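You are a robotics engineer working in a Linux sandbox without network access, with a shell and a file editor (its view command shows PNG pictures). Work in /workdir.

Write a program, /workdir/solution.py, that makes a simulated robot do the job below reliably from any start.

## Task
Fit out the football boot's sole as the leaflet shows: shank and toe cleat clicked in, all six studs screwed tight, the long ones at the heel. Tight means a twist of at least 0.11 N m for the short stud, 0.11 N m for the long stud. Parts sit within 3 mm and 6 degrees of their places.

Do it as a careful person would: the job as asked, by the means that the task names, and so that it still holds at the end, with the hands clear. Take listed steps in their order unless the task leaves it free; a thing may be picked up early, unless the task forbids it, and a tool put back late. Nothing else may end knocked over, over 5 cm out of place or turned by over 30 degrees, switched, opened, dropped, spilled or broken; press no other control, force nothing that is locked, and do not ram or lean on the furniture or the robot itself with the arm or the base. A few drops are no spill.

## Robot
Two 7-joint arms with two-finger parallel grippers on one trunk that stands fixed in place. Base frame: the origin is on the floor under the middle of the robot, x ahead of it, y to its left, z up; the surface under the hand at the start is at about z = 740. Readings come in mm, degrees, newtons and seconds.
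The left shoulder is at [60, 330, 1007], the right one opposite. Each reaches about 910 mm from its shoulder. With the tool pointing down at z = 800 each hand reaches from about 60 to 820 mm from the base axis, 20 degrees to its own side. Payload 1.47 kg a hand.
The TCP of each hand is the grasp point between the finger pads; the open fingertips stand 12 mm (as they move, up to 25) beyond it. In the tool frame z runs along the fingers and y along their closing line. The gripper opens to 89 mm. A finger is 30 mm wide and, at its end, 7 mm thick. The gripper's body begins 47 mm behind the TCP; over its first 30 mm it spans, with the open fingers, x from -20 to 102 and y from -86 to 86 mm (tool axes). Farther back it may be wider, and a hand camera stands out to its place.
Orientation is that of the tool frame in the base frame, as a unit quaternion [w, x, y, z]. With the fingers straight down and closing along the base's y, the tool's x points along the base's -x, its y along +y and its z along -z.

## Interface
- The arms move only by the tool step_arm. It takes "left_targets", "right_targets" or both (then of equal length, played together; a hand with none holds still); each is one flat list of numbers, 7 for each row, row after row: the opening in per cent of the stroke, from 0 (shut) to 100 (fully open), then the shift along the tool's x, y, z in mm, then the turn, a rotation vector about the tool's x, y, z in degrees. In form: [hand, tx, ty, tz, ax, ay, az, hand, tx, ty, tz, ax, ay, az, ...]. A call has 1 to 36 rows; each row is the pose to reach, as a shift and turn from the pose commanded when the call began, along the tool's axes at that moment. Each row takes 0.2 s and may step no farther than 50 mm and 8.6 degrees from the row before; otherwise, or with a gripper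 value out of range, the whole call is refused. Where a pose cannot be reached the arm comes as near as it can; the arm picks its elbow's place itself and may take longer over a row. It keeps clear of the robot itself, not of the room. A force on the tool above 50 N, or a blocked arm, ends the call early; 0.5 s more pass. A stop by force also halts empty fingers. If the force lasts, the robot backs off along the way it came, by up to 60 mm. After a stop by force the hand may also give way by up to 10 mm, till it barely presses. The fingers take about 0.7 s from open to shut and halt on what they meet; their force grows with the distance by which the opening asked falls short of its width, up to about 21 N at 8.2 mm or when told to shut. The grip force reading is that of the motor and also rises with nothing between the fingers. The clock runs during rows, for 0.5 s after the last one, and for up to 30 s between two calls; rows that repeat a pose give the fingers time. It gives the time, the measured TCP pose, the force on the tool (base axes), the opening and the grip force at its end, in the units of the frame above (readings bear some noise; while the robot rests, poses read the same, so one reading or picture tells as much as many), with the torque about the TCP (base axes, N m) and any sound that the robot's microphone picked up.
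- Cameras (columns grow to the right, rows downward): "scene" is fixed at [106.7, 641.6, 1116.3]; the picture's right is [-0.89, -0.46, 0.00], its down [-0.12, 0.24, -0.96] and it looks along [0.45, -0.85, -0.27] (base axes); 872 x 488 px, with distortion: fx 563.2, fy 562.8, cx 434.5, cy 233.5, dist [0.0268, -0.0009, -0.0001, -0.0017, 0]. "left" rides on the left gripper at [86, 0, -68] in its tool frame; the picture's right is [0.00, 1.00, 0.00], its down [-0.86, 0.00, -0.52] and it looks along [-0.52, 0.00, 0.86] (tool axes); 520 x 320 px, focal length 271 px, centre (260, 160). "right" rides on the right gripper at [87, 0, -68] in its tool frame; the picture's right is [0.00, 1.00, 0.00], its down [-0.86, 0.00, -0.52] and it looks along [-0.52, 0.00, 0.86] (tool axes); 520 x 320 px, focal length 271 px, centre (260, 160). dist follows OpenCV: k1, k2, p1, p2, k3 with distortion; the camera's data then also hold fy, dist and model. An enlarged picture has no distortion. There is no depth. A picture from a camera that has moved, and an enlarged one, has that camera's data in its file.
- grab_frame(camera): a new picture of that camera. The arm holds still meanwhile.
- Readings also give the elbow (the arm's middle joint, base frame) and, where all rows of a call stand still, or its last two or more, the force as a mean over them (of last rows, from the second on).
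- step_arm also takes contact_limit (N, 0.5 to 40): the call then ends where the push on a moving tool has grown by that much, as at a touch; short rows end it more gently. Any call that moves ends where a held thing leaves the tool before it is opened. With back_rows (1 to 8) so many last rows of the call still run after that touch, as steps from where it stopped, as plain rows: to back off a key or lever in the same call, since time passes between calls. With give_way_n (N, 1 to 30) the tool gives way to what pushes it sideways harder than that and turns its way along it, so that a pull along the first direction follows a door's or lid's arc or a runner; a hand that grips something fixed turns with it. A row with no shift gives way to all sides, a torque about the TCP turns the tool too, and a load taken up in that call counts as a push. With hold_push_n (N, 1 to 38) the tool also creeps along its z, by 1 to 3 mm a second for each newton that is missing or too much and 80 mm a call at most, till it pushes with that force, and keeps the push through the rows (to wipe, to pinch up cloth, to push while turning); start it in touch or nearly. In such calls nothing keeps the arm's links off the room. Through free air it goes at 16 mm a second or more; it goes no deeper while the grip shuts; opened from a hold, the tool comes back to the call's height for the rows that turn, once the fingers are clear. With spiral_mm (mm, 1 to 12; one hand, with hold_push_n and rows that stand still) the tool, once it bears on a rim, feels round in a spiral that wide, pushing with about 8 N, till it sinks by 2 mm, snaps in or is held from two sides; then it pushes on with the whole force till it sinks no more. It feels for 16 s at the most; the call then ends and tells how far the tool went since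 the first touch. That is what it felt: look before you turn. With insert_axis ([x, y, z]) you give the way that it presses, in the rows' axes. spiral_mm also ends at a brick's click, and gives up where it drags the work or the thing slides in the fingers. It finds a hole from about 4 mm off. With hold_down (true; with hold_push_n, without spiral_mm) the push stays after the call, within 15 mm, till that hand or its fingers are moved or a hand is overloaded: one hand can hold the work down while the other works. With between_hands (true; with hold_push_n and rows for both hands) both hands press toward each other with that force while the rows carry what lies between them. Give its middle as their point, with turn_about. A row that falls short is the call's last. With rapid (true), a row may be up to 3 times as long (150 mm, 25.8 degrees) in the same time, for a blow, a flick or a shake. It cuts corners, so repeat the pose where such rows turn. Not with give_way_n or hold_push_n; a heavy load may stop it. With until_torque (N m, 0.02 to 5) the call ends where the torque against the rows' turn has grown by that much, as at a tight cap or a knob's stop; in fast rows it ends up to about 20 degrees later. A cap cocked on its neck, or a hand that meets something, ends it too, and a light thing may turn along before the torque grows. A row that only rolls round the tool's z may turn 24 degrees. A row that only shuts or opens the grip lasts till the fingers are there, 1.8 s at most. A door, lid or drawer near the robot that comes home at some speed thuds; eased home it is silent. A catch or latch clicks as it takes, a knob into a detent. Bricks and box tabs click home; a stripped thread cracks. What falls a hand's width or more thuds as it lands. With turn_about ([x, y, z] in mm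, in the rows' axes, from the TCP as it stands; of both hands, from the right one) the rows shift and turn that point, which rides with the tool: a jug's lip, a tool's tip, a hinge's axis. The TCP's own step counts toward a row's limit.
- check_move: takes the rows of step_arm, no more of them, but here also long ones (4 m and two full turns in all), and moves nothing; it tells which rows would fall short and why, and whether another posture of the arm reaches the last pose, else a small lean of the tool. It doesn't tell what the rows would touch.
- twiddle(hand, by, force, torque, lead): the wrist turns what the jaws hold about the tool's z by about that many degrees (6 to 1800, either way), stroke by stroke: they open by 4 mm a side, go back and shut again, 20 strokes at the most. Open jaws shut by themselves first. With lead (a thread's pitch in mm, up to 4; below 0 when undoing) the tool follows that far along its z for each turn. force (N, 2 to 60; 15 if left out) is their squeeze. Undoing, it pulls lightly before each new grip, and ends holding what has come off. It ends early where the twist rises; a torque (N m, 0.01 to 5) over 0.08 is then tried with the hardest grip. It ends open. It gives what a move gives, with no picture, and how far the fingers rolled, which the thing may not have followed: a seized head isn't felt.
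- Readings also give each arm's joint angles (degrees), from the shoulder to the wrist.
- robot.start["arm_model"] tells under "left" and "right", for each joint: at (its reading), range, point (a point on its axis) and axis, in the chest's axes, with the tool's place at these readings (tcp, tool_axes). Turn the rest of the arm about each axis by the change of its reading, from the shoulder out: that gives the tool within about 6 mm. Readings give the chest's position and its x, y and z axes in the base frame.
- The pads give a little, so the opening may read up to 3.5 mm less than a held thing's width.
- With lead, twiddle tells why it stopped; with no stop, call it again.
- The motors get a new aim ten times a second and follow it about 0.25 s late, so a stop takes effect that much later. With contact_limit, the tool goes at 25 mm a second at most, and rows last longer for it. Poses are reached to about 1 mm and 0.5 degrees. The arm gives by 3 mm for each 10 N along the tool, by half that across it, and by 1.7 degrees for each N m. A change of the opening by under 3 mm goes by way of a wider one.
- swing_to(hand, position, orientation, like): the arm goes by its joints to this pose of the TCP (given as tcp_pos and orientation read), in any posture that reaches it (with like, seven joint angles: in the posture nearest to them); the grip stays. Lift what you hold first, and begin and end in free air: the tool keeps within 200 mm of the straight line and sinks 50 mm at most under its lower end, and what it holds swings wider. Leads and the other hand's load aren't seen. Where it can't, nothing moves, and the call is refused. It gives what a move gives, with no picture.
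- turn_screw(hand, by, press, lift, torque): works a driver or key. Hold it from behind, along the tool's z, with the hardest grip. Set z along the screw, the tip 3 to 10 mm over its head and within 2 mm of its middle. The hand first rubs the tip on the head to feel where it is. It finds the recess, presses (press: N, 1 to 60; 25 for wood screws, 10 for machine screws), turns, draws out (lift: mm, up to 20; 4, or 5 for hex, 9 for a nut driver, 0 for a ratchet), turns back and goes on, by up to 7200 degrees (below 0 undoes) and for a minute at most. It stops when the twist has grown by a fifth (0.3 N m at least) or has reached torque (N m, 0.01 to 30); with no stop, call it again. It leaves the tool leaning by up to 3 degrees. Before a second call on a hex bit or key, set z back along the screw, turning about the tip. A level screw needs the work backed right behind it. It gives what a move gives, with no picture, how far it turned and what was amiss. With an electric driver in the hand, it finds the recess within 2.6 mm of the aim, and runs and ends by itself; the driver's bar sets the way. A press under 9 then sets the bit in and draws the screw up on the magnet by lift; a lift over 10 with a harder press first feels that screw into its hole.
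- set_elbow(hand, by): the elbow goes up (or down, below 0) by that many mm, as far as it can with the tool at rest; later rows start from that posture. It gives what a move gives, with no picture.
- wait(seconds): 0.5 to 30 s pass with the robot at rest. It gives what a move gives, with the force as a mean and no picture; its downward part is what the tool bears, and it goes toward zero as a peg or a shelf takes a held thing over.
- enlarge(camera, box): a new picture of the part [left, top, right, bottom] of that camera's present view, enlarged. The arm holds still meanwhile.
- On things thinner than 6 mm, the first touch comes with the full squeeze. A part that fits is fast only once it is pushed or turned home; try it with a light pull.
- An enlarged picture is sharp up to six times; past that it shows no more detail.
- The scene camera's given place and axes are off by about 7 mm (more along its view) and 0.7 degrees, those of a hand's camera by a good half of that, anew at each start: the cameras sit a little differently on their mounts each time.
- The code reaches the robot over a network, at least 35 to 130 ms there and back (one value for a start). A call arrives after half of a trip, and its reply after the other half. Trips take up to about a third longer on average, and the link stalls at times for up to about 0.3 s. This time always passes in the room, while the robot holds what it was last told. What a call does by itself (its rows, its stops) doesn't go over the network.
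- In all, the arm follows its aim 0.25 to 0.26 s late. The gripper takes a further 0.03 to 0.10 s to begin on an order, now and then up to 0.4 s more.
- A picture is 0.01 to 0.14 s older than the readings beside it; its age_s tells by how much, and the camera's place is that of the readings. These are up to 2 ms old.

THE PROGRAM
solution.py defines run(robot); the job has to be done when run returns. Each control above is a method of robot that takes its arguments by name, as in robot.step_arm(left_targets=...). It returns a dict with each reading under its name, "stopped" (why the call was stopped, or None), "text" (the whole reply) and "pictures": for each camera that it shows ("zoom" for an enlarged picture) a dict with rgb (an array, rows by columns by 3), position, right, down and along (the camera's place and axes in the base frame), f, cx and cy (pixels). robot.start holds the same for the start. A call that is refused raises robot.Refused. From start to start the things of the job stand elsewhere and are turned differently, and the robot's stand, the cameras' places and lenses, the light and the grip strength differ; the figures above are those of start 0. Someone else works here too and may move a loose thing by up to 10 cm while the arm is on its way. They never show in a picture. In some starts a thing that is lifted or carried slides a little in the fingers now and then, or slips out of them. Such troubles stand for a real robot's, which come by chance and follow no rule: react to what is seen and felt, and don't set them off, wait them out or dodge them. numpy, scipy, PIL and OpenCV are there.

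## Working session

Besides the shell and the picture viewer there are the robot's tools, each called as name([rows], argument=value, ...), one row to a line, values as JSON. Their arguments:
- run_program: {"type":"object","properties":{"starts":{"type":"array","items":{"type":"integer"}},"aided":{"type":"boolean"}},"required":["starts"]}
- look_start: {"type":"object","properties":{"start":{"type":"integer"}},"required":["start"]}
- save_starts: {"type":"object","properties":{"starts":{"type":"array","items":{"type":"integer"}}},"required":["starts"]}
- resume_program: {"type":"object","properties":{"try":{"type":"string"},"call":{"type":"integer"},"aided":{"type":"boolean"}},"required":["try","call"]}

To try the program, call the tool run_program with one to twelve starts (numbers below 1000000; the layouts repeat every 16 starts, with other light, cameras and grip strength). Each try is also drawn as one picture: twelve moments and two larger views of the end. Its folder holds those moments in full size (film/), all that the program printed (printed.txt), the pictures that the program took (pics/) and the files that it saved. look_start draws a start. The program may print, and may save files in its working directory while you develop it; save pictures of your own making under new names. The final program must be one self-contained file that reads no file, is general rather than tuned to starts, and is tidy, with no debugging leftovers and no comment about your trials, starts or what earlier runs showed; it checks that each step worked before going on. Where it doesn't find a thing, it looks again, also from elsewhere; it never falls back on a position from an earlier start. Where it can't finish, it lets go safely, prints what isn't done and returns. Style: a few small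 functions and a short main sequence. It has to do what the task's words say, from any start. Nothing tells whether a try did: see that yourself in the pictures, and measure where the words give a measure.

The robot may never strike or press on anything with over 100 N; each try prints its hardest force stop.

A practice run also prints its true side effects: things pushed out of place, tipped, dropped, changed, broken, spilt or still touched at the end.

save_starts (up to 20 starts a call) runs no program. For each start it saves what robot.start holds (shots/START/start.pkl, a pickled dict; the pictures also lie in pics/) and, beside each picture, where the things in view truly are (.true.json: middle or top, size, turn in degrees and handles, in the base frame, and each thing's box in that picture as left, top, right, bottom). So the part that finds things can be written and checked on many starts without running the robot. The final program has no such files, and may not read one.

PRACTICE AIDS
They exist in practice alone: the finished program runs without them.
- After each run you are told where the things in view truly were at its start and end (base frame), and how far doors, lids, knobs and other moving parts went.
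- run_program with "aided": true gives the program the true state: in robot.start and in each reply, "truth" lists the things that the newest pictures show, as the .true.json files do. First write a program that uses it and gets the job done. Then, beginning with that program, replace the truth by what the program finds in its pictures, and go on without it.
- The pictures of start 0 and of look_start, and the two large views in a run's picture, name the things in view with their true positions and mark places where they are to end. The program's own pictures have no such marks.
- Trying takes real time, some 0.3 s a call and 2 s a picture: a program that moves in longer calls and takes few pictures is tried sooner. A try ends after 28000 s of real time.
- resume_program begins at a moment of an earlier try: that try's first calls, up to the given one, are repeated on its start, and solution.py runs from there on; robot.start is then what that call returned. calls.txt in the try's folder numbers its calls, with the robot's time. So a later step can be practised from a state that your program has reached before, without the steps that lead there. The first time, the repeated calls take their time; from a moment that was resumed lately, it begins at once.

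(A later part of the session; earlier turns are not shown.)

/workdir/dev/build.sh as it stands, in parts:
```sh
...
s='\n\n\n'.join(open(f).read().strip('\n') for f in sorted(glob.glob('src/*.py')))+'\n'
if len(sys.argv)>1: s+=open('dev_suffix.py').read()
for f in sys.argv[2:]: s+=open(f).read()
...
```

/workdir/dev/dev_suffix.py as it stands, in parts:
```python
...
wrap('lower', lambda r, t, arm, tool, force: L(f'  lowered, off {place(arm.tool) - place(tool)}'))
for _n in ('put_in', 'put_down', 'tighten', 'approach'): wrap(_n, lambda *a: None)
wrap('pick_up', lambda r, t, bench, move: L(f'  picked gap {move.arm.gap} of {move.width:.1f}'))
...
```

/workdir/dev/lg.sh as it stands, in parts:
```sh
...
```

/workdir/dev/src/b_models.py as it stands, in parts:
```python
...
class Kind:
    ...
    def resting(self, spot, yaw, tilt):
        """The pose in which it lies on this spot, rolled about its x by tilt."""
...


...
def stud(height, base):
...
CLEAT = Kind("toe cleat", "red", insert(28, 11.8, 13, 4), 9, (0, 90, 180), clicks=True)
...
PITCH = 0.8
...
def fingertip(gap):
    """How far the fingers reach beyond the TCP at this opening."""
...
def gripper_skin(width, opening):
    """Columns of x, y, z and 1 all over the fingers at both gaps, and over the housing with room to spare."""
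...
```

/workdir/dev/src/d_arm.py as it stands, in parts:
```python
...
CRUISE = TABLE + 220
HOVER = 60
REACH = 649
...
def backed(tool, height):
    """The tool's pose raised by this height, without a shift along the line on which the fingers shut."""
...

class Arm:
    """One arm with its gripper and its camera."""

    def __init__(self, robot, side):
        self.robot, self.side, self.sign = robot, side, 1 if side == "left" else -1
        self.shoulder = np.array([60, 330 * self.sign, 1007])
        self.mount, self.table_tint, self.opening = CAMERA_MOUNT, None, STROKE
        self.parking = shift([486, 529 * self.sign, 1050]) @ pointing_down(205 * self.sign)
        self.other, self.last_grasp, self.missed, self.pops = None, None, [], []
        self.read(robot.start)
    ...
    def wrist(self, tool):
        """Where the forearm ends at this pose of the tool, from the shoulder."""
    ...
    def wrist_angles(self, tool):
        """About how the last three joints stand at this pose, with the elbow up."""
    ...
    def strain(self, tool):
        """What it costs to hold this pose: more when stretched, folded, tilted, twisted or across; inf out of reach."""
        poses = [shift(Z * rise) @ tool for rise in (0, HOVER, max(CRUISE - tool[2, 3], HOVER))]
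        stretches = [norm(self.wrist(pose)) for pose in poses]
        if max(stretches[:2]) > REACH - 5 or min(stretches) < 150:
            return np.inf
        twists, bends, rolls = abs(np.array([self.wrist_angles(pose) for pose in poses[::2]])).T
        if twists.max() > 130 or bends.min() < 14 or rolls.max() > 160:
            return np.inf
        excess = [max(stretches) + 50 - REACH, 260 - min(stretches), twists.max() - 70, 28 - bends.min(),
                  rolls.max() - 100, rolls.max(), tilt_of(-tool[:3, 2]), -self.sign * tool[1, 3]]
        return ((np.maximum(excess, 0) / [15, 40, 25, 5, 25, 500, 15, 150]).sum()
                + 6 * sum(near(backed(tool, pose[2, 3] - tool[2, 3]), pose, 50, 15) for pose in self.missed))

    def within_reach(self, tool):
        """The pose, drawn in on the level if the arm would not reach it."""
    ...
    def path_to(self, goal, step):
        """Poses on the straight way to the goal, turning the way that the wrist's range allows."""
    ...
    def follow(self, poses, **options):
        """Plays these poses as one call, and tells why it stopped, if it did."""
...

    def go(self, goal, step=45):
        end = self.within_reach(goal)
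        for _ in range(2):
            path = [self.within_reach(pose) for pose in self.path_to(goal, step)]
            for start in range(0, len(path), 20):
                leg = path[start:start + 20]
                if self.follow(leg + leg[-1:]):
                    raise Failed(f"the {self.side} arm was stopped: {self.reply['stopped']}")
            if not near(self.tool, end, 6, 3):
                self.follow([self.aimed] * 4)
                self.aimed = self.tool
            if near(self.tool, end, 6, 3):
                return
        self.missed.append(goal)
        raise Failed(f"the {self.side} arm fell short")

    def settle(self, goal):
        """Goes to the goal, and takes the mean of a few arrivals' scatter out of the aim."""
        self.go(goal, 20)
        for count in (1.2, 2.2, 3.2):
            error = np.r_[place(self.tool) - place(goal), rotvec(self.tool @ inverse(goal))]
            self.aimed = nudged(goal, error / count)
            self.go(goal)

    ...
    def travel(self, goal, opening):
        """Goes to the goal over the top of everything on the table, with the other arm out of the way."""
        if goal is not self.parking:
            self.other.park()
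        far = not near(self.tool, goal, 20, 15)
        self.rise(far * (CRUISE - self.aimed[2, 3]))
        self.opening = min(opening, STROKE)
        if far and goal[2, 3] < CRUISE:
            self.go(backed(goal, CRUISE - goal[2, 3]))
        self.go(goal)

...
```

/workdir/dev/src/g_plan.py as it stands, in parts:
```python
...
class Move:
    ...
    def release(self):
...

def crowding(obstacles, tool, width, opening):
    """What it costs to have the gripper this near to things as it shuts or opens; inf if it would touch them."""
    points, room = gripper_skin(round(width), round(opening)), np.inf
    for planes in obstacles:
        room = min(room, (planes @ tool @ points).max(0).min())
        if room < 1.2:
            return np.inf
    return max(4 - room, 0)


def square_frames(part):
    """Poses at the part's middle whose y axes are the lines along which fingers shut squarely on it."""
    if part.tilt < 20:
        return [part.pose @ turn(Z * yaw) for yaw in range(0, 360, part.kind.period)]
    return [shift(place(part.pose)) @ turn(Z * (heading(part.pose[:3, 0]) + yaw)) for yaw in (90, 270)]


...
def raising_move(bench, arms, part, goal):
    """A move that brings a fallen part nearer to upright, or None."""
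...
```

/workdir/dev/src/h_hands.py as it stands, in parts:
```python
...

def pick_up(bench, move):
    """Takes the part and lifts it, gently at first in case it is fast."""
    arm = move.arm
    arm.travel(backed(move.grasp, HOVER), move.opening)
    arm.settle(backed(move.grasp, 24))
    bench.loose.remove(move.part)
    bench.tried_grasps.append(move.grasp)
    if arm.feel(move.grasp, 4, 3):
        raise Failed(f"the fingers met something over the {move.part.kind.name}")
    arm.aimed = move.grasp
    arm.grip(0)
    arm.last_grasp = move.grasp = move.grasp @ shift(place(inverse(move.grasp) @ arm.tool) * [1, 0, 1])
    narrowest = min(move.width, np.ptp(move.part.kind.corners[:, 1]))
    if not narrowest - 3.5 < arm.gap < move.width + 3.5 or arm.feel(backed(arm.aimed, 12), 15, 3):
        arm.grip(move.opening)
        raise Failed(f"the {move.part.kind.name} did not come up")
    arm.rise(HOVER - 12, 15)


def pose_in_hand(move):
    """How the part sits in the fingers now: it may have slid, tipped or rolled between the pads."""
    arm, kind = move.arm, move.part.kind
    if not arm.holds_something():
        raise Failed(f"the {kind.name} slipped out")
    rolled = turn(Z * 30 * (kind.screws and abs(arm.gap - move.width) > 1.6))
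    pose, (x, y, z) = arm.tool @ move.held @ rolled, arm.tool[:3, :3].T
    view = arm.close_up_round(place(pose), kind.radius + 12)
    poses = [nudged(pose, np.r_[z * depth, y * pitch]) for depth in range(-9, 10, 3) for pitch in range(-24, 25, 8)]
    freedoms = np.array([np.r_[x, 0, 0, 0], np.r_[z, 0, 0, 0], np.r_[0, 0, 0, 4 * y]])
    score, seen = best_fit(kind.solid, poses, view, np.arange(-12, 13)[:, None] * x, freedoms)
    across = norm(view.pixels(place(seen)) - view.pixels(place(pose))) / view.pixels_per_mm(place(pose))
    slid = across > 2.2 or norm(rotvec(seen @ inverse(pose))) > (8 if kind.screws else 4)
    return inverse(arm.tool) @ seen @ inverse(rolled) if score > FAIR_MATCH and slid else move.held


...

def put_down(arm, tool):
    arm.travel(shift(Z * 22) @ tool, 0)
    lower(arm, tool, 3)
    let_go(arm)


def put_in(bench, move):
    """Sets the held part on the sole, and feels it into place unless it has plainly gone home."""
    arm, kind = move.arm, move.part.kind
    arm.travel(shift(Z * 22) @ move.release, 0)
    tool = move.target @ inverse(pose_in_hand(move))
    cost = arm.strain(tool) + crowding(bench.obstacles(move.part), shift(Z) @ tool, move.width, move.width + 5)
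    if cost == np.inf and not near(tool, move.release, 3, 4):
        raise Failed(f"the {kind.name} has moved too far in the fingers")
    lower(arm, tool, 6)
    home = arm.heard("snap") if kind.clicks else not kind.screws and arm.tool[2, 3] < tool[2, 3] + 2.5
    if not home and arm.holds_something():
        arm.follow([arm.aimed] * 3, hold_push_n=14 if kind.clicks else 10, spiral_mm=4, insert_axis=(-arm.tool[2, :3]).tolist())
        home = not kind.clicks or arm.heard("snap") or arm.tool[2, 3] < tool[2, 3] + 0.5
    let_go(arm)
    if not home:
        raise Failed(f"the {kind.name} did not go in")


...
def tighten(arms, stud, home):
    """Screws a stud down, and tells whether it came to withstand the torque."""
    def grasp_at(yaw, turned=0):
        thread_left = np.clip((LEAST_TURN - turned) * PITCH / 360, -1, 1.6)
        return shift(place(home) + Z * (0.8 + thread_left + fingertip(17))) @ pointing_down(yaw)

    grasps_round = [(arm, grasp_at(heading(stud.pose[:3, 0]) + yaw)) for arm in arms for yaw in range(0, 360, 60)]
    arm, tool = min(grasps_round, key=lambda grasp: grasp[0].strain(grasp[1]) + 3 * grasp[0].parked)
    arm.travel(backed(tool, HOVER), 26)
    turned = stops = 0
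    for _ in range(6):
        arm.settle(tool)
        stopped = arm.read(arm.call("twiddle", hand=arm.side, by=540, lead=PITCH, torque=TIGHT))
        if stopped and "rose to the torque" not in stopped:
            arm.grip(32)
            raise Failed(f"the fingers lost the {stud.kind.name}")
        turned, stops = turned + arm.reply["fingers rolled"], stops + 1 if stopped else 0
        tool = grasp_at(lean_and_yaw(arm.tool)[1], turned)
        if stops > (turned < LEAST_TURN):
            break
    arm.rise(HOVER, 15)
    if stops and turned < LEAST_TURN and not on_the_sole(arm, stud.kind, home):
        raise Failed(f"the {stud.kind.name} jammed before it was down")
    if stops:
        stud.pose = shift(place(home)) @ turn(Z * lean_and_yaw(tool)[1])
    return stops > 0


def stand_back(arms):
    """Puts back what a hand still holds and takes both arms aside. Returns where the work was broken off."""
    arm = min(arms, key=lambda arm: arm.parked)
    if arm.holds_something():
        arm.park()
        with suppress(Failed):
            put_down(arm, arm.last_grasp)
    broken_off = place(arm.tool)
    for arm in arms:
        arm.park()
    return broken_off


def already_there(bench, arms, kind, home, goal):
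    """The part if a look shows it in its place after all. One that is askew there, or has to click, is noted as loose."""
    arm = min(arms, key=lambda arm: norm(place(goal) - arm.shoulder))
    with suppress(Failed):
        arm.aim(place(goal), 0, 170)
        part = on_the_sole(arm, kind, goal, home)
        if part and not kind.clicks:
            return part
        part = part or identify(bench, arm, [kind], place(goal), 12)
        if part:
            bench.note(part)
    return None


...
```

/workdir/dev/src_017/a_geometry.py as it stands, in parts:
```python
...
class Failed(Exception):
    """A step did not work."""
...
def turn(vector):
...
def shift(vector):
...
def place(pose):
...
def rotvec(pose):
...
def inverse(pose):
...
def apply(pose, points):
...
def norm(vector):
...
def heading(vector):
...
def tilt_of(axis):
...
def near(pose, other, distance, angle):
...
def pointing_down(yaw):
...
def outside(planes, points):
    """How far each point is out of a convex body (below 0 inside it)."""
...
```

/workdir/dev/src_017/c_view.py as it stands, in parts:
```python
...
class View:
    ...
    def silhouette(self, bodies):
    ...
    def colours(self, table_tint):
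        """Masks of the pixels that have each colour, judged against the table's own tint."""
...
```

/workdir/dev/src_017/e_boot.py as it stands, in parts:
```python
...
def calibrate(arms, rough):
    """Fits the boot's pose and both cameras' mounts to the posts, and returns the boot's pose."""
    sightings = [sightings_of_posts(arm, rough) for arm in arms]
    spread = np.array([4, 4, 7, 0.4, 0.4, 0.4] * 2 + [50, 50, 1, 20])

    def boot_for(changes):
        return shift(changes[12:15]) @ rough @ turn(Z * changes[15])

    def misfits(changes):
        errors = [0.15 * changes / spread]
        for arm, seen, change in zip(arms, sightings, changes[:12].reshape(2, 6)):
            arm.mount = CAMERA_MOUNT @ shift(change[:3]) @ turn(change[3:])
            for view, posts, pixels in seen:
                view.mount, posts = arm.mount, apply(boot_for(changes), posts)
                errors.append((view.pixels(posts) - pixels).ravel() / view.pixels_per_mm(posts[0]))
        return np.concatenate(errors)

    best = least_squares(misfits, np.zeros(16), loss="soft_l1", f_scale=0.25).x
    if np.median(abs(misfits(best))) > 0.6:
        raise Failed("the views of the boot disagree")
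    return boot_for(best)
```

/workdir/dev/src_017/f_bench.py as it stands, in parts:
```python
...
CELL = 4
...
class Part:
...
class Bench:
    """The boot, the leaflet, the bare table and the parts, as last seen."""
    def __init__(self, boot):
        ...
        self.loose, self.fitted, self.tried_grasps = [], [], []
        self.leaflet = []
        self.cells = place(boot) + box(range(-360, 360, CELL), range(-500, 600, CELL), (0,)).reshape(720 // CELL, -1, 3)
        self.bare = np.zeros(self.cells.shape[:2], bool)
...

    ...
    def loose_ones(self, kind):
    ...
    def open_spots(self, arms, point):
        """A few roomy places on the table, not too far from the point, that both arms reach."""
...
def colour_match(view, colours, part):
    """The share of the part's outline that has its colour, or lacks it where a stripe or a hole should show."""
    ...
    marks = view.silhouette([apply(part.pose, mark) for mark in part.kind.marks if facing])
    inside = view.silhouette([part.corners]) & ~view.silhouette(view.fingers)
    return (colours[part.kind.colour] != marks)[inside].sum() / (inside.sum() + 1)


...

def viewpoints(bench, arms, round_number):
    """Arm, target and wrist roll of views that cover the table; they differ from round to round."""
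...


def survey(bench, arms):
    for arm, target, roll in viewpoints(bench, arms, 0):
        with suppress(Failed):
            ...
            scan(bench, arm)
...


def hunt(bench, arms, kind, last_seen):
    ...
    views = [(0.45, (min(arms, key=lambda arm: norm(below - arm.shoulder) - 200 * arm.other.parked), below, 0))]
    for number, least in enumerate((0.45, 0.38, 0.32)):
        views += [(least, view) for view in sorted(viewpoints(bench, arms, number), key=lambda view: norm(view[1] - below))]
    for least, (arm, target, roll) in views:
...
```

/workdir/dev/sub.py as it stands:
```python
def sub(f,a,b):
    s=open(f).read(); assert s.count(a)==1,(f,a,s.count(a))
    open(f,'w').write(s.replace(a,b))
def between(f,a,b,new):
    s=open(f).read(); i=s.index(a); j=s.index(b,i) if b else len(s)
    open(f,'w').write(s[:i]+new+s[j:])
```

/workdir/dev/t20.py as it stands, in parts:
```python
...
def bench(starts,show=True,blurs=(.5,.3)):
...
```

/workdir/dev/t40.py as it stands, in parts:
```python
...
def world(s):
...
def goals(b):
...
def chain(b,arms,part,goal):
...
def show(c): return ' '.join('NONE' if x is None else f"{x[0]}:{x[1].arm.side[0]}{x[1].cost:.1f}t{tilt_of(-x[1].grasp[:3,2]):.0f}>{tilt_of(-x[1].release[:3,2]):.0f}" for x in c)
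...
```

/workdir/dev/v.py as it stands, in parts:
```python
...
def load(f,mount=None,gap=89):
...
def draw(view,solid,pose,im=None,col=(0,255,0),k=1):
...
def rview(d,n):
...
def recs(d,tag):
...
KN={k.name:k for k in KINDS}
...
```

View /workdir/m1.png

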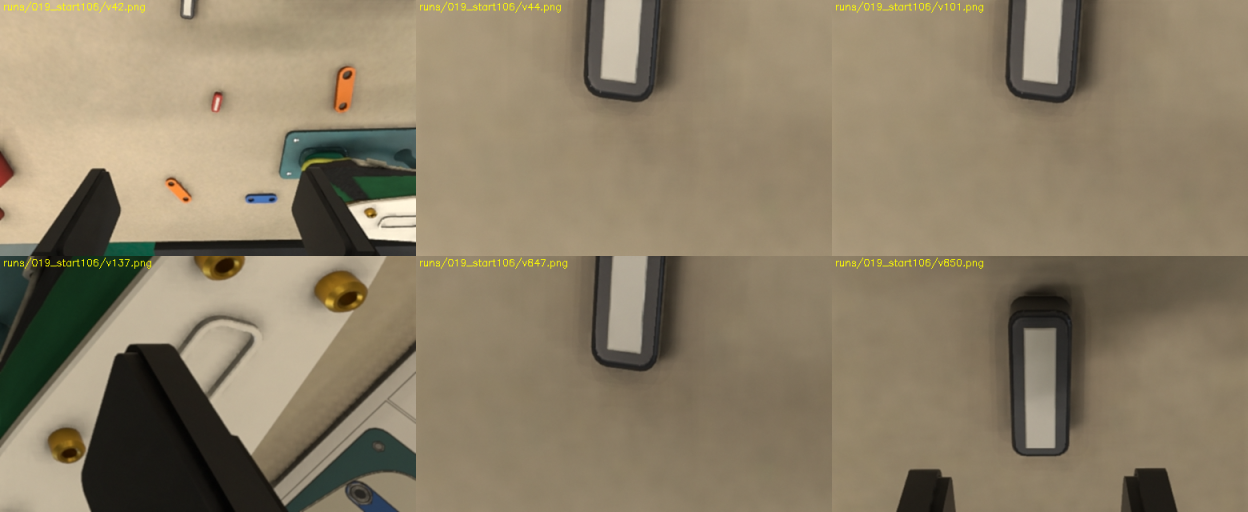

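```bash
cd /workdir; dev/lg.sh 016 13 500 530 170 | head -12; dev/lg.sh 013 10 188 210 170 | head -8; dev/lg.sh 017 24 99 120 170 | head -7;  dev/lg.sh 017 26 153 175 170 | head -7; grep "shank 0" runs/019_start108/log.txt | head -2; ls runs/019_start109/film | head -20; python3 - <<'E'
import cv2,numpy as np
ims=[cv2.resize(cv2.imread(f'/workdir/runs/019_start{s}/bare.png')[::-1,::-1],None,fx=1.5,fy=1.5,interpolation=0) for s in (109,106,103)]
cv2.imwrite('/workdir/m2.png',np.hstack([np.pad(i,((0,0),(0,5),(0,0)),constant_values=128) for i in ims]))
E
python3 mont.py m1.png 3 0.8 runs/019_start109/v{395,414,415,418}.png 2>&1 | tail -1; ls runs/019_start109/v4[0-3]*.png
```

```text
[501 1671s] picked gap 19.6 of 19.4
[502 1673s] right {} [471.1, -392.3, 963] F [0.1, 0.5, -0.1] gap 0.0 ['heard: thud', ' 4 (right hand): the held thing left the tool; ']
[502 1673s] put_down FAILED: the right arm was stopped: 4 (right hand): the held thing left the tool; 
[506 1680s] on sole long stud False score 0.38 off [ 5.6 -5.1 0. ] yaw 15.3 | true [474, 36, 887] y47 t0
[512 1688s] identify [ 331.4 -387.9 748.4] -> long stud 0.60 [ 319.6 -382.1 749.2] y177 t39 | true [322, -379, 750] y-4 t38 2s
[512 1688s] hunt True
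[512 1688s] plan long stud at [ 319.6 -382.1 749.2] y177 t39 right cost 7.0 tilt 0->39 roll 96->-9 side 8 depth 3.0 w 19.4/33 to [515.2 36.2 889.5] y120 t0 2s
[515 1697s] identify [ 319.6 -382.1 749.2] -> long stud 0.72 [ 322.2 -379.9 749.2] y177 t39 | true [322, -379, 750] y-4 t38 2s
[515 1697s] plan long stud at [ 322.2 -379.9 749.2] y177 t39 right cost 6.4 tilt 0->39 roll 96->-9 side 8 depth 3.0 w 19.4/33 to [515.2 36.2 889.5] y120 t0 2s
[524 1713s] picked gap 19.8 of 19.4
[528 1719s] in hand long stud score 0.67 slide [ 0. -0. 0.] pitch 1.7 gap 19.8 used False expected [515.5 34. 910.7] y120 t0 | true [515, 34, 912] y-61 t1
[188 332s] picked gap 20.6 of 20.8
[190 335s] left {} [402.3, 171.4, 959.8] F [-0.2, 0.4, 0.5] gap 0.0 ['heard: thud', ' 9 (left hand): the held thing left the tool; ']
[190 335s] lower FAILED: the left arm was stopped: 9 (left hand): the held thing left the tool; 
[197 345s] identify [381.4 172.7 748.2] -> heel bridge 0.78 [369. 198.5 744.7] y119 t0 | true [368, 198, 744] y-61 t0 1s
[197 345s] hunt ok
[197 345s] plan heel bridge at [369. 198.5 744.7] y119 t0 left cost 15.2 tilt 20->20 roll 142->27 side -11 depth 2.0 w 20.8/35 to [444.9 136.1 877.7] y-0 t0 0s
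[201 358s] identify [369. 198.5 744.7] -> heel bridge 0.81 [367.9 197.7 744.7] y119 t0 | true [368, 198, 744] y-61 t0 1s
[201 358s] plan heel bridge at [367.9 197.7 744.7] y119 t0 left cost 14.8 tilt 20->20 roll 142->27 side -11 depth 2.0 w 20.8/35 to [444.9 136.1 877.7] y-0 t0 1s
[100 201s] left {} [444.9, 90.3, 959.6] F [0.1, -0.2, 0.3] gap 0.0 ['heard: thud', ' 13 (left hand): the held thing left the tool; ']
[100 201s] put_in FAILED: the left arm was stopped: 13 (left hand): the held thing left the tool; 
[104 208s] on sole shank False score 0.43 off [ 3.2 -2.8 0. ] yaw -0.3 | true [535, 187, 746] y-13 t0
[105 208s] identify ['shank'] [444.9 92.2 882.1] -> none best 0.66 | true [535, 187, 746] y-13 t0 3s
[108 213s] identify [553.2 183.3 748.6] -> shank 0.75 [534. 186.9 749.1] y167 t0 | true [535, 187, 746] y-13 t0 2s
[108 213s] hunt True
[108 213s] plan shank at [534. 186.9 749.1] y167 t0 left cost 2.6 tilt 10->10 roll [ 1. 50. 3.]->[ -9. 60. -48.] side -0 depth 3.0 w 15.5/30 to [444.9 92.2 882.1] y90 t0 
[154 276s] left {} [412, 53.6, 959.5] F [-0.5, -1.7, -0.7] gap 0.4 [' 17 (left hand): the held thing left the tool; ']
[154 276s] put_in FAILED: the left arm was stopped: 17 (left hand): the held thing left the tool; 
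[158 284s] on sole forefoot rail False score 0.20 off [ 1.4 -1. 0. ] yaw 0.5 | true [468, 29, 877] y-90 t0
[159 284s] identify ['forefoot rail'] [418.5 28.9 877.6] -> none best 0.49 | true [468, 29, 877] y-90 t0 4s
[162 289s] identify [260.6 128.2 748.1] -> forefoot rail 0.63 [279.4 118.6 744.6] y149 t0 | true [280, 119, 744] y-31 t180 2s
[162 289s] hunt True
[162 289s] plan forefoot rail at [279.4 118.6 744.6] y149 t0 right cost 4.1 tilt 0->0 roll [ 0. 34. 85.]->[ 0. 54. 45.] side 0 depth 2.0 w 20.8/35 to [418.5 28.9 877.6] y
[34 59s]   identify  [ 532.6 -234.   748.2] -> shank 0.52 [ 513.9 -241.6  748. ] y61 t90  4s
[86 193s]   identify  [587.7 303.2 748.2] -> shank 0.73 [612.  309.6 748.7] y15 t0  1s
00_0s.png
01_39s.png
02_75s.png
03_134s.png
04_194s.png
05_274s.png
06_469s.png
07_690s.png
08_936s.png
09_1135s.png
10_1329s.png
11_1500s.png
AttributeError: 'NoneType' object has no attribute 'shape'
runs/019_start109/v40.png
runs/019_start109/v410.png
runs/019_start109/v411.png
runs/019_start109/v413.png
runs/019_start109/v415.png
runs/019_start109/v416.png
runs/019_start109/v418.png
runs/019_start109/v419.png
runs/019_start109/v42.png
runs/019_start109/v424.png
runs/019_start109/v425.png
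runs/019_start109/v43.png
runs/019_start109/v431.png
runs/019_start109/v432.png
runs/019_start109/v437.png
```

View /workdir/m2.png

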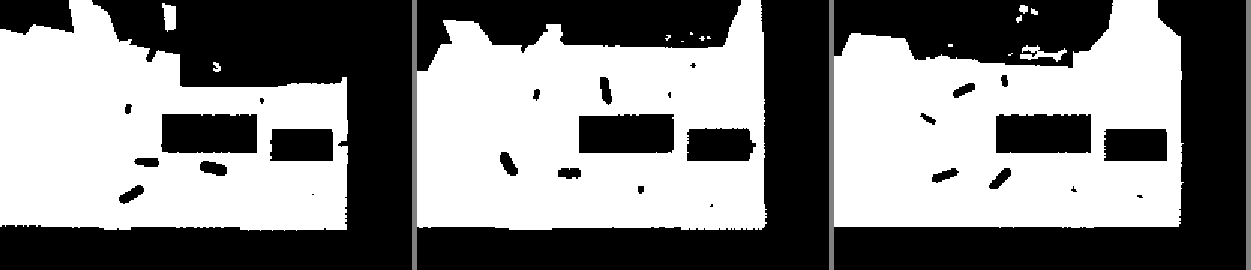

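```bash
cd /workdir/dev; cat > t52.py <<'E'
from v import *
ims=[]
for d,n in (('../runs/019_start106',137),('../runs/019_start106',801),('../runs/019_start108',34)):
    v=rview(d,n); r=pickle.load(open(f'{d}/id{n}.pkl','rb')); k,p,s=r['found']
    im=draw(v,KN[k].solid,p); m=v.silhouette(v.fingers).astype(np.uint8)
    cv2.drawContours(im,cv2.findContours(m,cv2.RETR_LIST,cv2.CHAIN_APPROX_NONE)[0],-1,(0,0,255),1); ims.append(im)
    S=v.silhouette([Part(KN[k],p).corners]); print(n,s,colour_match(v,v.colours(v.meta['tint']),Part(KN[k],p)),(S&(m==0)).sum()/S.sum())
cv2.imwrite('../m1.png',np.hstack(ims))
# visible share of all finds
for d in sorted(glob.glob('../runs/01[79]_start*')):
    for n,r in recs(d,'id'):
        if r['found']:
            k,p,s=r['found']; v=rview(d,n); S=v.silhouette([Part(KN[k],p).corners]); f=(S&~v.silhouette(v.fingers)).sum()/S.sum()
            if f<0.9: print(d[-12:],n,k,round(s,2),round(f,2),place(p).round())
E
python3 t52.py
```

```text
137 0.46176879513996155 0.9549887471867967 0.13859119758609925
801 0.448151686758904 0.9835164835164835 0.1301635991820041
34 0.517150709461931 0.9980089596814335 0.2532795156407669
/017_start13 36 forefoot rail 0.69 0.57 [330. 174. 744.]
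/017_start19 38 heel bridge 0.68 0.87 [379. 201. 745.]
/017_start23 45 forefoot rail 0.67 0.44 [521. 133. 745.]
s/017_start3 604 short stud 0.47 0.5 [487.   6. 883.]
019_start103 45 forefoot rail 0.65 0.35 [521. 134. 744.]
019_start106 137 shank 0.46 0.14 [446.  81. 884.]
019_start106 218 shank 0.62 0.13 [450.  79. 881.]
019_start106 297 shank 0.61 0.12 [454.  76. 889.]
019_start106 384 shank 0.63 0.13 [448.  81. 885.]
019_start106 466 shank 0.56 0.14 [438.  86. 879.]
019_start106 549 shank 0.49 0.12 [442.  87. 895.]
019_start106 633 shank 0.61 0.12 [457.  74. 887.]
019_start106 718 shank 0.58 0.14 [445.  86. 882.]
019_start106 801 shank 0.45 0.13 [442.  86. 885.]
019_start108 34 shank 0.52 0.25 [ 514. -242.  748.]
```

View /workdir/m1.png

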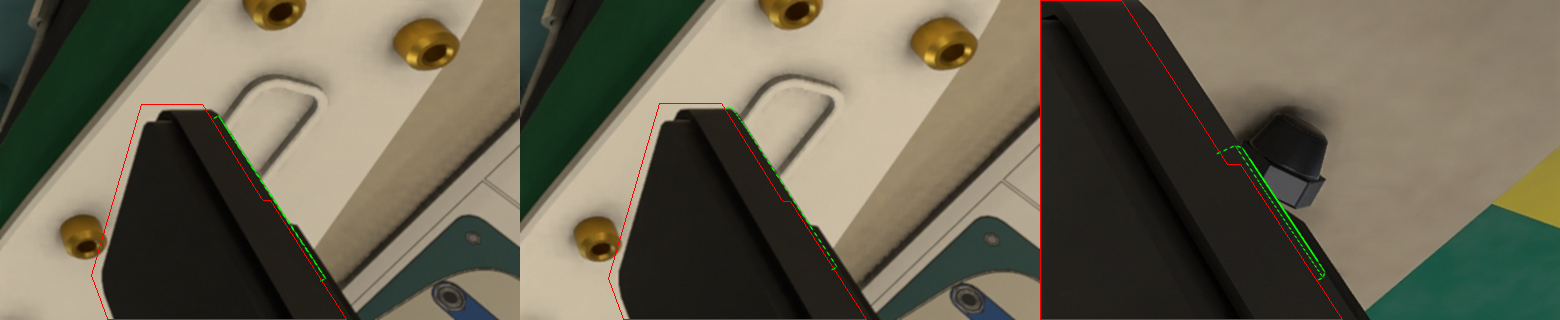

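```bash
cd /workdir/dev; python3 - <<'E'
from sub import *
# 1 tighten
between('src/h_hands.py','    def grasp_at(yaw, turned=0):','    grasps_round =','''    def grasp_at(yaw, turned=0):
        # Any higher and the fingers ride up the stud's cone; any lower and they sweep against the shank.
        thread_left = np.clip(thread - turned * PITCH / 360, 0, 2.3)
        return shift(place(home) + Z * (thread_left - 0.3 + fingertip(17))) @ pointing_down(yaw)

    thread = stud.pose[2, 3] - home[2, 3]
''')
sub('src/h_hands.py','''        if part and not kind.clicks:
            return part
''','''        if part and not kind.clicks:
            return Part(kind, shift(place(home) - place(part.pose)) @ part.pose)
''')
sub('src/e_boot.py','[50, 50, 1, 20]','[50, 50, 0.12, 20]')
# 2 vision
sub('src/f_bench.py','''    inside = view.silhouette([part.corners]) & ~view.silhouette(view.fingers)
    return (colours[part.kind.colour] != marks)[inside].sum() / (inside.sum() + 1)''','''    whole = view.silhouette([part.corners])
    unhidden = whole & ~view.silhouette(view.fingers)
    return (colours[part.kind.colour] != marks)[unhidden].sum() / max(unhidden.sum(), 0.45 * whole.sum(), 1)''')
between('src/f_bench.py','def viewpoints','def survey','''def viewpoints(bench, arms):
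    """Arm, target and wrist roll of a round of views that cover the table; no two rounds are alike."""
    number = next(bench.rounds)
    spread, twist = 1 + 0.6 * (0.618 * number % 1), 75 * np.sin(2 * number)
    return [(arm, place(bench.boot) + [x * spread, 40 + arm.sign * y * spread, 0], np.clip(roll + twist, -130, 130))
            for arm in arms for x, y, roll in ((90, 0, 50), (90, 250, 0), (-110, 250, -60), (-120, 0, -120))]


''')
sub('src/f_bench.py','viewpoints(bench, arms, 0)','viewpoints(bench, arms)')
sub('src/f_bench.py','''    for number, least in enumerate((0.45, 0.38, 0.32)):
        views += [(least, view) for view in sorted(viewpoints(bench, arms, number), key''','''    for least in (0.45, 0.38, 0.32, 0.32):
        views += [(least, view) for view in sorted(viewpoints(bench, arms), key''')
sub('src/f_bench.py','        self.leaflet = []\n','        self.leaflet, self.rounds = [], itertools.count()\n')
# 3 arm
between('src/d_arm.py','    def go(self','    def settle','''    def play(self, path):
        """Follows a path of any length, and tells whether the arm got to its end."""
        path = [self.within_reach(pose) for pose in path]
        for start in range(0, len(path), 20):
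            leg = path[start:start + 20]
            if self.follow(leg + leg[-1:]):
                raise Failed(f"the {self.side} arm was stopped: {self.reply['stopped']}")
            if not near(self.tool, leg[-1], 6, 3):
                self.follow([self.aimed] * 4)
                self.aimed = self.tool
                break
        return near(self.tool, path[-1], 6, 3)

    def go(self, goal, step=45):
        if not any(self.play(self.path_to(goal, step)) for _ in range(2)):
            self.missed.append(goal)
            raise Failed(f"the {self.side} arm fell short")

''')
sub('src/d_arm.py','''        stretches = [norm(self.wrist(pose)) for pose in poses]
        if max(stretches[:2]) > REACH - 5 or min(stretches) < 150:
''','''        wrists = np.array([self.wrist(pose) for pose in poses])
        stretches, from_other = norm(wrists), norm((wrists[0] + self.shoulder - self.other.shoulder)[:2])
        if max(stretches[:2]) > REACH - 5 or min(stretches) < 150 or from_other < 290:
''')
# 4 carry
sub('src/d_arm.py','''class Arm:
''','''def at_height(tool, z):
    return backed(tool, z - tool[2, 3])


class Arm:
''')
sub('src/d_arm.py','near(backed(tool, pose[2, 3] - tool[2, 3]), pose, 50, 15)','near(at_height(tool, pose[2, 3]), pose, 50, 15)')
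sub('src/d_arm.py','self.go(backed(goal, CRUISE - goal[2, 3]))','self.go(at_height(goal, CRUISE))')
sub('src/h_hands.py','def pose_in_hand','''def carry(bench, move):
    """Takes the held part to just over its target, no higher than things on the way require, so that it cannot fall far."""
    arm, goal, obstacles = move.arm, shift(Z * 22) @ move.release, bench.obstacles(move.part)
    corners = apply(move.held, move.part.kind.corners)
    points = np.hstack([gripper_skin(round(move.width), round(move.width)), np.c_[corners, np.ones(len(corners))].T])

    def lowest_clear(tool):
        return next((z for z in np.arange(bench.level + 85, CRUISE, 15)
                     if all(room_round(planes, at_height(tool, z), points) > 35 for planes in obstacles)), CRUISE)

    path = [arm.aimed, *arm.path_to(goal, 15)]
    rows = np.arange(len(path))
    heights = ([lowest_clear(tool) for tool in path] - 30 * abs(rows - rows[:, None])).max(1)
    arm.go(at_height(path[0], heights[0]))
    if arm.play(list(map(at_height, path, heights))):
        arm.go(goal)
    else:
        arm.travel(goal, 0)


def pose_in_hand''')
sub('src/g_plan.py','''def crowding(''','''def room_round(planes, tool, points):
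    """How far these points of the tool stay from a convex body."""
    return (planes @ tool @ points).max(0).min()


def crowding(''')
sub('src/g_plan.py','min(room, (planes @ tool @ points).max(0).min())','min(room, room_round(planes, tool, points))')
sub('src/h_hands.py','''def put_down(arm, tool):
    arm.travel(shift(Z * 22) @ tool, 0)
''','''def put_down(arm, tool):
''')
sub('src/h_hands.py','''    arm.travel(shift(Z * 22) @ move.release, 0)
    tool = move.target''','''    tool = move.target''')
sub('src/h_hands.py','''    pick_up(bench, move)
    if norm''','''    pick_up(bench, move)
    carry(bench, move)
    if norm''')
sub('src/h_hands.py','''            put_down(arm, arm.last_grasp)''','''            arm.travel(shift(Z * 22) @ arm.last_grasp, 0)
            put_down(arm, arm.last_grasp)''')
sub('dev_suffix.py',"for _n in ('put_in', ","for _n in ('carry', 'put_in', ")
E
cat > t53.py <<'E'
# offline: the carry paths for all layouts
from t40 import *
for s in map(int,sys.argv[1:]):
    arms,b=world(s); out=[]
    for k,home,goal in goals(b):
        part=b.loose_ones(k)[0]; b.loose.remove(part); c=chain(b,arms,part,goal)
        if c[-1] is None: print('NONE',s,k.name); continue
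        for name,m in c:
            a=m.arm; a.tool=a.aimed=backed(m.grasp,HOVER); j=a.wrist_angles(a.tool)
            a.reply=dict(a.reply); a.reply[f'{a.side}_joint angles']=a.sign*np.array([0,0,0,0,j[0],j[1],j[2]])
            rec=[]; a.go=lambda g,step=45:None; a.play=lambda p:(rec.extend(p),True)[1]
            t0=time.time(); carry(b,m); dt=time.time()-t0
            P=np.array([place(p) for p in rec]); st=norm(np.diff(P,axis=0)).max(); an=max(norm(rotvec(inverse(p)@q)) for p,q in zip(rec,rec[1:]))
            bend=min(a.wrist_angles(p)[1] for p in rec); ws=[norm(a.wrist(p)) for p in rec]
            flag=st>49 or an>8.5 or bend<14 or max(ws)>REACH-5 or min(ws)<150
            out.append((P[:,2].mean()-765,dt))
            if flag or s==13: print(s,k.name,name,len(P),'step %.0f/%.1f bend %.0f stretch %.0f..%.0f'%(st,an,bend,min(ws),max(ws)),(P[:,2]-765).round().astype(int).tolist())
            a.tool=a.aimed=a.parking
        b.fitted.append(Part(k,home))
    print('layout',s,'mean tip height %.0f, cpu %.2f'%tuple(np.mean(out,0)),flush=True)
E
export OMP_NUM_THREADS=1 OPENBLAS_NUM_THREADS=1
(python3 t53.py 0 1 2 3 4 5 6 7 > o1.txt 2>&1 &  python3 t53.py 8 9 10 11 12 13 14 15 > o2.txt 2>&1; wait); cat o1.txt o2.txt | cut -c1-230
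```

```text
layout 0 mean tip height 142, cpu 0.13
layout 1 mean tip height 144, cpu 0.13
layout 2 mean tip height 151, cpu 0.09
layout 3 mean tip height 130, cpu 0.10
layout 4 mean tip height 136, cpu 0.11
layout 5 mean tip height 143, cpu 0.10
NONE 6 toe cleat
layout 6 mean tip height 147, cpu 0.09
layout 7 mean tip height 142, cpu 0.13
layout 8 mean tip height 139, cpu 0.11
layout 9 mean tip height 143, cpu 0.11
layout 10 mean tip height 136, cpu 0.08
11 forefoot rail cle 21 step 33/4.4 bend 36 stretch 394..657 [136, 166, 166, 166, 181, 166, 166, 166, 181, 181, 181, 181, 181, 166, 166, 166, 151, 121, 106, 76, 61]
layout 11 mean tip height 152, cpu 0.09
layout 12 mean tip height 138, cpu 0.09
13 shank dir 19 step 33/3.8 bend 48 stretch 475..589 [195, 195, 195, 195, 180, 150, 135, 120, 120, 120, 150, 165, 165, 165, 165, 165, 165, 165, 165]
13 toe cleat dir 24 step 33/0.7 bend 44 stretch 450..578 [60, 60, 90, 105, 120, 150, 165, 165, 165, 165, 165, 180, 180, 180, 180, 180, 180, 180, 180, 165, 165, 165, 165, 165]
13 forefoot rail dir 23 step 33/1.4 bend 46 stretch 474..501 [60, 60, 60, 60, 60, 60, 75, 105, 135, 165, 165, 165, 165, 165, 165, 165, 165, 165, 165, 165, 165, 180, 180]
13 forefoot rail cle 10 step 32/5.3 bend 52 stretch 339..372 [165, 150, 150, 150, 120, 105, 75, 60, 60, 60]
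13 forefoot rail dir 14 step 32/4.6 bend 42 stretch 288..448 [90, 90, 90, 90, 90, 105, 135, 165, 165, 165, 165, 180, 180, 180]
13 heel bridge dir 13 step 32/7.9 bend 45 stretch 344..466 [105, 135, 165, 165, 165, 165, 165, 165, 165, 165, 165, 165, 165]
13 short stud dir 13 step 32/6.8 bend 49 stretch 440..455 [105, 135, 165, 165, 180, 180, 180, 180, 180, 180, 180, 180, 180]
13 short stud dir 15 step 31/7.8 bend 53 stretch 476..497 [105, 105, 135, 165, 165, 165, 165, 165, 165, 165, 180, 180, 180, 180, 180]
13 short stud rai 17 step 14/3.8 bend 29 stretch 231..349 [60, 60, 60, 60, 60, 60, 60, 60, 60, 60, 60, 60, 60, 60, 60, 60, 60]
13 short stud dir 14 step 33/3.8 bend 42 stretch 425..469 [60, 60, 60, 90, 120, 120, 135, 165, 180, 180, 180, 180, 180, 180]
13 short stud dir 16 step 33/3.7 bend 36 stretch 273..498 [60, 90, 105, 135, 165, 180, 180, 180, 180, 180, 180, 180, 180, 180, 180, 180]
13 long stud dir 27 step 33/1.9 bend 46 stretch 260..559 [60, 60, 60, 60, 60, 60, 60, 75, 105, 120, 120, 120, 135, 165, 180, 180, 180, 180, 180, 180, 180, 180, 180, 180, 180, 180, 180]
13 long stud rai 25 step 15/2.8 bend 27 stretch 244..372 [60, 60, 60, 60, 60, 60, 60, 60, 60, 60, 60, 60, 60, 60, 60, 60, 60, 60, 60, 60, 60, 60, 60, 60, 60]
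13 long stud dir 19 step 34/2.7 bend 37 stretch 403..428 [60, 60, 60, 75, 105, 135, 135, 165, 180, 180, 180, 195, 195, 195, 195, 195, 195, 195, 195]
layout 13 mean tip height 134, cpu 0.07
layout 14 mean tip height 146, cpu 0.08
layout 15 mean tip height 133, cpu 0.09
```

```bash
cd /workdir/dev; export OMP_NUM_THREADS=1 OPENBLAS_NUM_THREADS=1; cat > t54.py <<'E'
from t40 import *
arms,b=world(6)
for k,home,goal in goals(b):
    part=b.loose_ones(k)[0]; b.loose.remove(part)
    if k is CLEAT:
        print(place(part.pose),heading(part.pose[:3,0]),part.tilt,b.open_spots(arms,place(part.pose)))
        c=chain(b,arms,part,goal); print(show(c))
        for x in c:
            if x: m=x[1]; print(place(m.target),heading(m.target[:3,0]),tilt_of(m.target[:3,2]),m.arm.wrist(m.release)+m.arm.shoulder)
        break
    b.fitted.append(Part(k,home))
E
python3 t54.py
```

```text
[570.52 324.35 744.93] 65.68358090216381 180.0 [array([283.1 , 169.06, 740.38]), array([ 283.1 , -130.94,  740.38]), array([ 283.1 , -210.94,  740.38])]
cle:l4.9t0>0 cle:l7.7t0>0 cle:l7.5t0>0 cle:l7.7t0>0 cle:l7.5t0>0 cle:l7.7t0>0 NONE
[ 283.1  -130.94  744.43] 29.999999999999996 180.0 [ 249.99  -62.53 1013.3 ]
[263.1   89.06 744.43] 29.999999999999996 180.0 [ 214.12  147.17 1013.3 ]
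[ 283.1  -130.94  744.43] 29.999999999999996 180.0 [ 249.99  -62.53 1013.3 ]
[263.1   89.06 744.43] 29.999999999999996 180.0 [ 214.12  147.17 1013.3 ]
[ 283.1  -130.94  744.43] 29.999999999999996 180.0 [ 249.99  -62.53 1013.3 ]
[263.1   89.06 744.43] 29.999999999999996 180.0 [ 214.12  147.17 1013.3 ]
```

```bash
cd /workdir; grep "plan toe" runs/019_start102/log.txt runs/017_start22/log.txt | cut -d: -f2- | sed 's/  */ /g' | cut -c1-220; cd dev;  cat > t55.py <<'E'
from t40 import *
arms,b=world(6)
part=b.loose_ones(CLEAT)[0]; goal=list(goals(b))[1][2]
A=arms[0]; B=arms[1]
for a in arms: a.other=type('O',(),dict(shoulder=np.array([5000,5000,0])))
m=raising_move(b,arms,part,goal); print(m.arm.side,place(m.target),m.cost,m.arm.wrist(m.release)+m.arm.shoulder,m.release[:3,2],m.arm.wrist_angles(m.release))
E
python3 t55.py
```

```text
[91 171s] plan toe cleat at [571. 325. 749.] y64 t0 left cost 1.6 tilt 0->0 roll [ 0. 36. 65.]->[ 0. 55. 43.] side -0 depth 3.0 w 11.7/26 to [441. -27.1 882. ] y-0 t0 0s
[94 178s] plan toe cleat at [571.5 325.4 749. ] y64 t0 left cost 1.0 tilt 0->0 roll [ 0. 36. 64.]->[ 0. 55. 43.] side 0 depth 3.0 w 11.7/26 to [441. -27.1 882. ] y-0 t0 0s
[91 175s] plan toe cleat at [570.7 324.8 749. ] y64 t0 left cost 1.6 tilt 0->0 roll [ 0. 36. 65.]->[ 0. 55. 43.] side 0 depth 3.0 w 11.7/26 to [441.3 -27.4 882. ] y0 t0 0s
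[94 182s] plan toe cleat at [571.6 325.1 749. ] y64 t0 left cost 1.1 tilt 0->0 roll [ 0. 36. 64.]->[ 0. 55. 43.] side 0 depth 3.0 w 11.7/26 to [441.3 -27.4 882. ] y0 t0 0s
left [ 283.1  -130.94  758.91] 15.094532948143874 [  63.05 -178.21  925.39] [ 0.73  0.42 -0.53] [-48.87  78.07 150.38]
```

```bash
cd /workdir/dev; export OMP_NUM_THREADS=1 OPENBLAS_NUM_THREADS=1; cat > t56.py <<'E'
# Monte Carlo: whole chains for toppled parts at their own places; variants of open_spots
from t40 import *
def spots2(self, arms, point):
    room = cv2.distanceTransform(np.pad(self.bare, 1).astype(np.uint8), cv2.DIST_L2, 5)[1:-1, 1:-1] * CELL
    cells, room = self.cells[::5, ::5].reshape(-1, 3), room[::5, ::5].ravel()
    for part in self.loose:
        room = np.minimum(room, norm(cells - place(part.pose)) - part.kind.radius)
    reaches = np.array([norm((cells - arm.shoulder)[:, :2]) for arm in arms])
    costs = (np.maximum(75 - room, 0) * 8 + norm(cells - point) / 4
             + np.maximum(130 - outside(self.supports[-1][0], cells), 0) * 3
             + (np.maximum(reaches - 620, 0).sum(0) / 2 + np.maximum(abs(reaches.min(0) - 440) - 120, 0) * 3))
    costs[room < 30] = np.inf
    spots = []
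    while len(spots) < 4 and costs.min() < np.inf:
        spots.append(cells[costs.argmin()])
        costs[norm(cells - spots[-1]) < 130] = np.inf
    return spots
if sys.argv[1]=='new': Bench.open_spots=spots2
res=[]
for s in (1,3,4,6,7,9,12,13):
    rng=np.random.default_rng(s); arms,b=world(s)
    for i,(k,home,goal) in enumerate(goals(b)):
        part=b.loose_ones(k)[0]; b.loose.remove(part)
        if i in (0,1,5,8,10) and part.pose[2,3]<755:
            tilt=rng.choice([t for t in k.tilts if t>60]); q=Part(k,k.resting(np.array([*part.pose[:2,3],b.level]),rng.uniform(0,360),tilt))
            t0=time.time(); c=chain(b,arms,q,goal); ok=c[-1] is not None
            res.append((ok,len(c),sum(x[1].cost for x in c if x),time.time()-t0))
            if not ok or len(c)>3: print(s,k.name,tilt,place(q.pose).round(),show(c),flush=True)
        b.fitted.append(Part(k,home))
r=np.array(res); print(sys.argv[1],len(r),'ok',r[:,0].sum(),'mean len/cost/time',r[r[:,0]>0,1:].mean(0))
E
(timeout 560 python3 t56.py old > o1.txt 2>&1 &  timeout 560 python3 t56.py new > o2.txt 2>&1; wait); cat o1.txt; echo; cat o2.txt | cut -c1-230
```

```text
1 toe cleat 180 [565. 136. 744.] cle:l2.9t0>0 cle:r5.1t0>0 cle:r5.2t0>0 cle:r5.2t0>0 cle:r5.6t0>0 cle:l5.2t0>0 NONE
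3 shank 180 [580. 178. 743.] cle:l7.1t0>0 cle:l7.4t0>0 cle:l7.4t0>0 cle:l7.4t0>0 cle:l7.4t0>0 cle:l7.4t0>0 NONE
3 short stud 180 [ 463. -131.  750.] cle:r7.8t30>30 rai:r9.5t20>48 rai:l17.0t0>49 dir:r5.1t10>29
3 short stud 180 [ 409. -269.  750.] cle:r3.2t5>5 rai:r11.7t30>38 rai:l16.4t0>49 dir:r4.6t20>19
4 shank 180 [611. 301. 743.] cle:l7.0t0>0 cle:l7.6t0>0 cle:l7.6t0>0 cle:l7.6t0>0 cle:l7.6t0>0 cle:l7.6t0>0 NONE
4 toe cleat 180 [548.  90. 744.] cle:l5.4t0>0 cle:l5.9t0>0 cle:l5.9t0>0 cle:l5.9t0>0 cle:l5.9t0>0 cle:l5.9t0>0 NONE
4 short stud 180 [ 548. -286.  749.] cle:r2.2t0>0 rai:r12.7t10>58 rai:r19.1t10>59 dir:l5.5t20>19
6 toe cleat 180 [571. 324. 744.] cle:l5.9t0>0 cle:l7.7t0>0 cle:l7.5t0>0 cle:l7.7t0>0 cle:l7.5t0>0 cle:l7.7t0>0 NONE
7 shank 180 [684. 328. 744.] cle:l6.7t0>0 cle:l6.8t0>0 cle:l6.7t0>0 cle:l6.8t0>0 cle:l6.7t0>0 cle:l6.8t0>0 NONE
7 toe cleat 180 [785. 122. 745.] cle:l12.3t10>10 cle:l5.0t0>0 cle:l5.0t0>0 cle:l5.0t0>0 cle:l5.0t0>0 cle:l5.0t0>0 NONE

1 toe cleat 180 [565. 136. 744.] cle:l2.8t0>0 cle:l5.0t0>0 cle:l5.0t0>0 cle:l5.0t0>0 cle:l5.0t0>0 cle:l5.0t0>0 NONE
3 shank 180 [580. 178. 743.] cle:l7.1t0>0 cle:l7.1t0>0 cle:l7.1t0>0 cle:l7.1t0>0 cle:l7.1t0>0 cle:l7.1t0>0 NONE
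3 short stud 180 [ 463. -131.  750.] cle:r7.9t30>30 rai:l13.4t10>58 rai:l14.5t0>49 dir:l5.3t0>39
3 short stud 180 [ 409. -269.  750.] cle:r3.1t0>0 rai:r9.5t20>48 rai:l15.3t0>49 dir:l5.0t0>39
4 shank 180 [611. 301. 743.] cle:l6.6t0>0 cle:l6.6t0>0 cle:l6.6t0>0 cle:l6.6t0>0 cle:l6.6t0>0 cle:l6.6t0>0 NONE
4 toe cleat 180 [548.  90. 744.] cle:l5.0t0>0 cle:l5.0t0>0 cle:l5.0t0>0 cle:l5.0t0>0 cle:l5.0t0>0 cle:l5.0t0>0 NONE
4 short stud 180 [ 548. -286.  749.] cle:r1.2t0>0 rai:r9.9t10>58 rai:r13.4t0>49 dir:r4.9t0>39
6 toe cleat 180 [571. 324. 744.] cle:l5.7t0>0 cle:l6.4t0>0 cle:l6.5t0>0 cle:l6.4t0>0 cle:l6.5t0>0 cle:l6.4t0>0 NONE
7 shank 180 [684. 328. 744.] cle:l6.7t0>0 cle:l6.6t0>0 cle:l6.6t0>0 cle:l6.6t0>0 cle:l6.6t0>0 cle:l6.6t0>0 NONE
7 toe cleat 180 [785. 122. 745.] cle:l12.2t10>10 cle:l5.0t0>0 cle:l5.0t0>0 cle:l5.0t0>0 cle:l5.0t0>0 cle:l5.0t0>0 NONE
```

```bash
cd /workdir/dev; export OMP_NUM_THREADS=1 OPENBLAS_NUM_THREADS=1; python3 - <<'E'
from sub import *
sub('src/g_plan.py','''    return [shift(place(part.pose)) @ turn(Z * (heading(part.pose[:3, 0]) + yaw)) for yaw in (90, 270)]''','''    middle = np.array([*part.pose[:2, 3], max(part.pose[2, 3], part.corners[:, 2].min() + 7.5)])
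    return [shift(middle) @ turn(Z * (heading(part.pose[:3, 0]) + yaw)) for yaw in (90, 270)]''')
E
(timeout 560 python3 t56.py old > o1.txt 2>&1 &  timeout 560 python3 t56.py new > o2.txt 2>&1; wait); cat o1.txt; echo; cat o2.txt | cut -c1-230
```

```text
3 short stud 180 [ 463. -131.  750.] cle:r7.8t30>30 rai:r9.5t20>48 rai:l17.0t0>49 dir:r5.1t10>29
3 short stud 180 [ 409. -269.  750.] cle:r3.2t5>5 rai:r11.7t30>38 rai:l16.4t0>49 dir:r4.6t20>19
4 toe cleat 180 [548.  90. 744.] cle:l1.9t0>0 rai:r17.3t10>58 cle:l2.6t5>5 rai:r13.0t10>56 dir:r4.1t10>10
4 short stud 180 [ 548. -286.  749.] cle:r2.2t0>0 rai:r12.7t10>58 rai:r19.1t10>59 dir:l5.5t20>19
6 toe cleat 180 [571. 324. 744.] rai:l15.0t39>29 cle:l3.0t5>5 cle:l2.9t5>5 rai:r13.0t20>46 dir:r1.9t0>0
7 toe cleat 180 [785. 122. 745.] cle:l7.3t15>15 rai:r13.9t10>58 rai:l11.6t10>56 dir:r2.6t0>0
9 short stud 180 [ 527. -176.  750.] cle:r6.7t30>30 rai:l10.9t10>58 rai:l14.4t0>49 dir:r4.9t0>39
12 shank 180 [609. 306. 743.] rai:l11.6t39>29 cle:l3.0t5>5 rai:r16.2t20>46 dir:l3.5t10>10
13 shank 180 [709. 123. 743.] cle:l4.5t5>5 rai:l12.4t39>29 cle:l1.8t5>5 rai:r15.9t20>46 dir:l2.0t0>0

3 short stud 180 [ 463. -131.  750.] cle:r7.9t30>30 rai:l13.4t10>58 rai:l14.5t0>49 dir:l5.3t0>39
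3 short stud 180 [ 409. -269.  750.] cle:r3.1t0>0 rai:r9.5t20>48 rai:l15.3t0>49 dir:l5.0t0>39
4 toe cleat 180 [548.  90. 744.] cle:l1.6t0>0 rai:l13.3t10>58 rai:l11.6t10>56 dir:l4.1t10>10
4 short stud 180 [ 548. -286.  749.] cle:r1.2t0>0 rai:r9.9t10>58 rai:r13.4t0>49 dir:r4.9t0>39
7 toe cleat 180 [785. 122. 745.] cle:l7.2t15>15 rai:l13.4t10>58 rai:l11.5t10>56 dir:l5.6t10>10
9 toe cleat 180 [706.   9. 744.] rai:l15.4t39>29 cle:l2.0t5>5 rai:r14.3t10>56 dir:r3.7t0>0
9 short stud 180 [ 527. -176.  750.] cle:r6.7t30>30 rai:r11.6t10>58 rai:l15.6t0>49 dir:r4.9t0>39
new 36 ok 36.0 mean len/cost/time [ 2.89 26.44 11.4 ]
```

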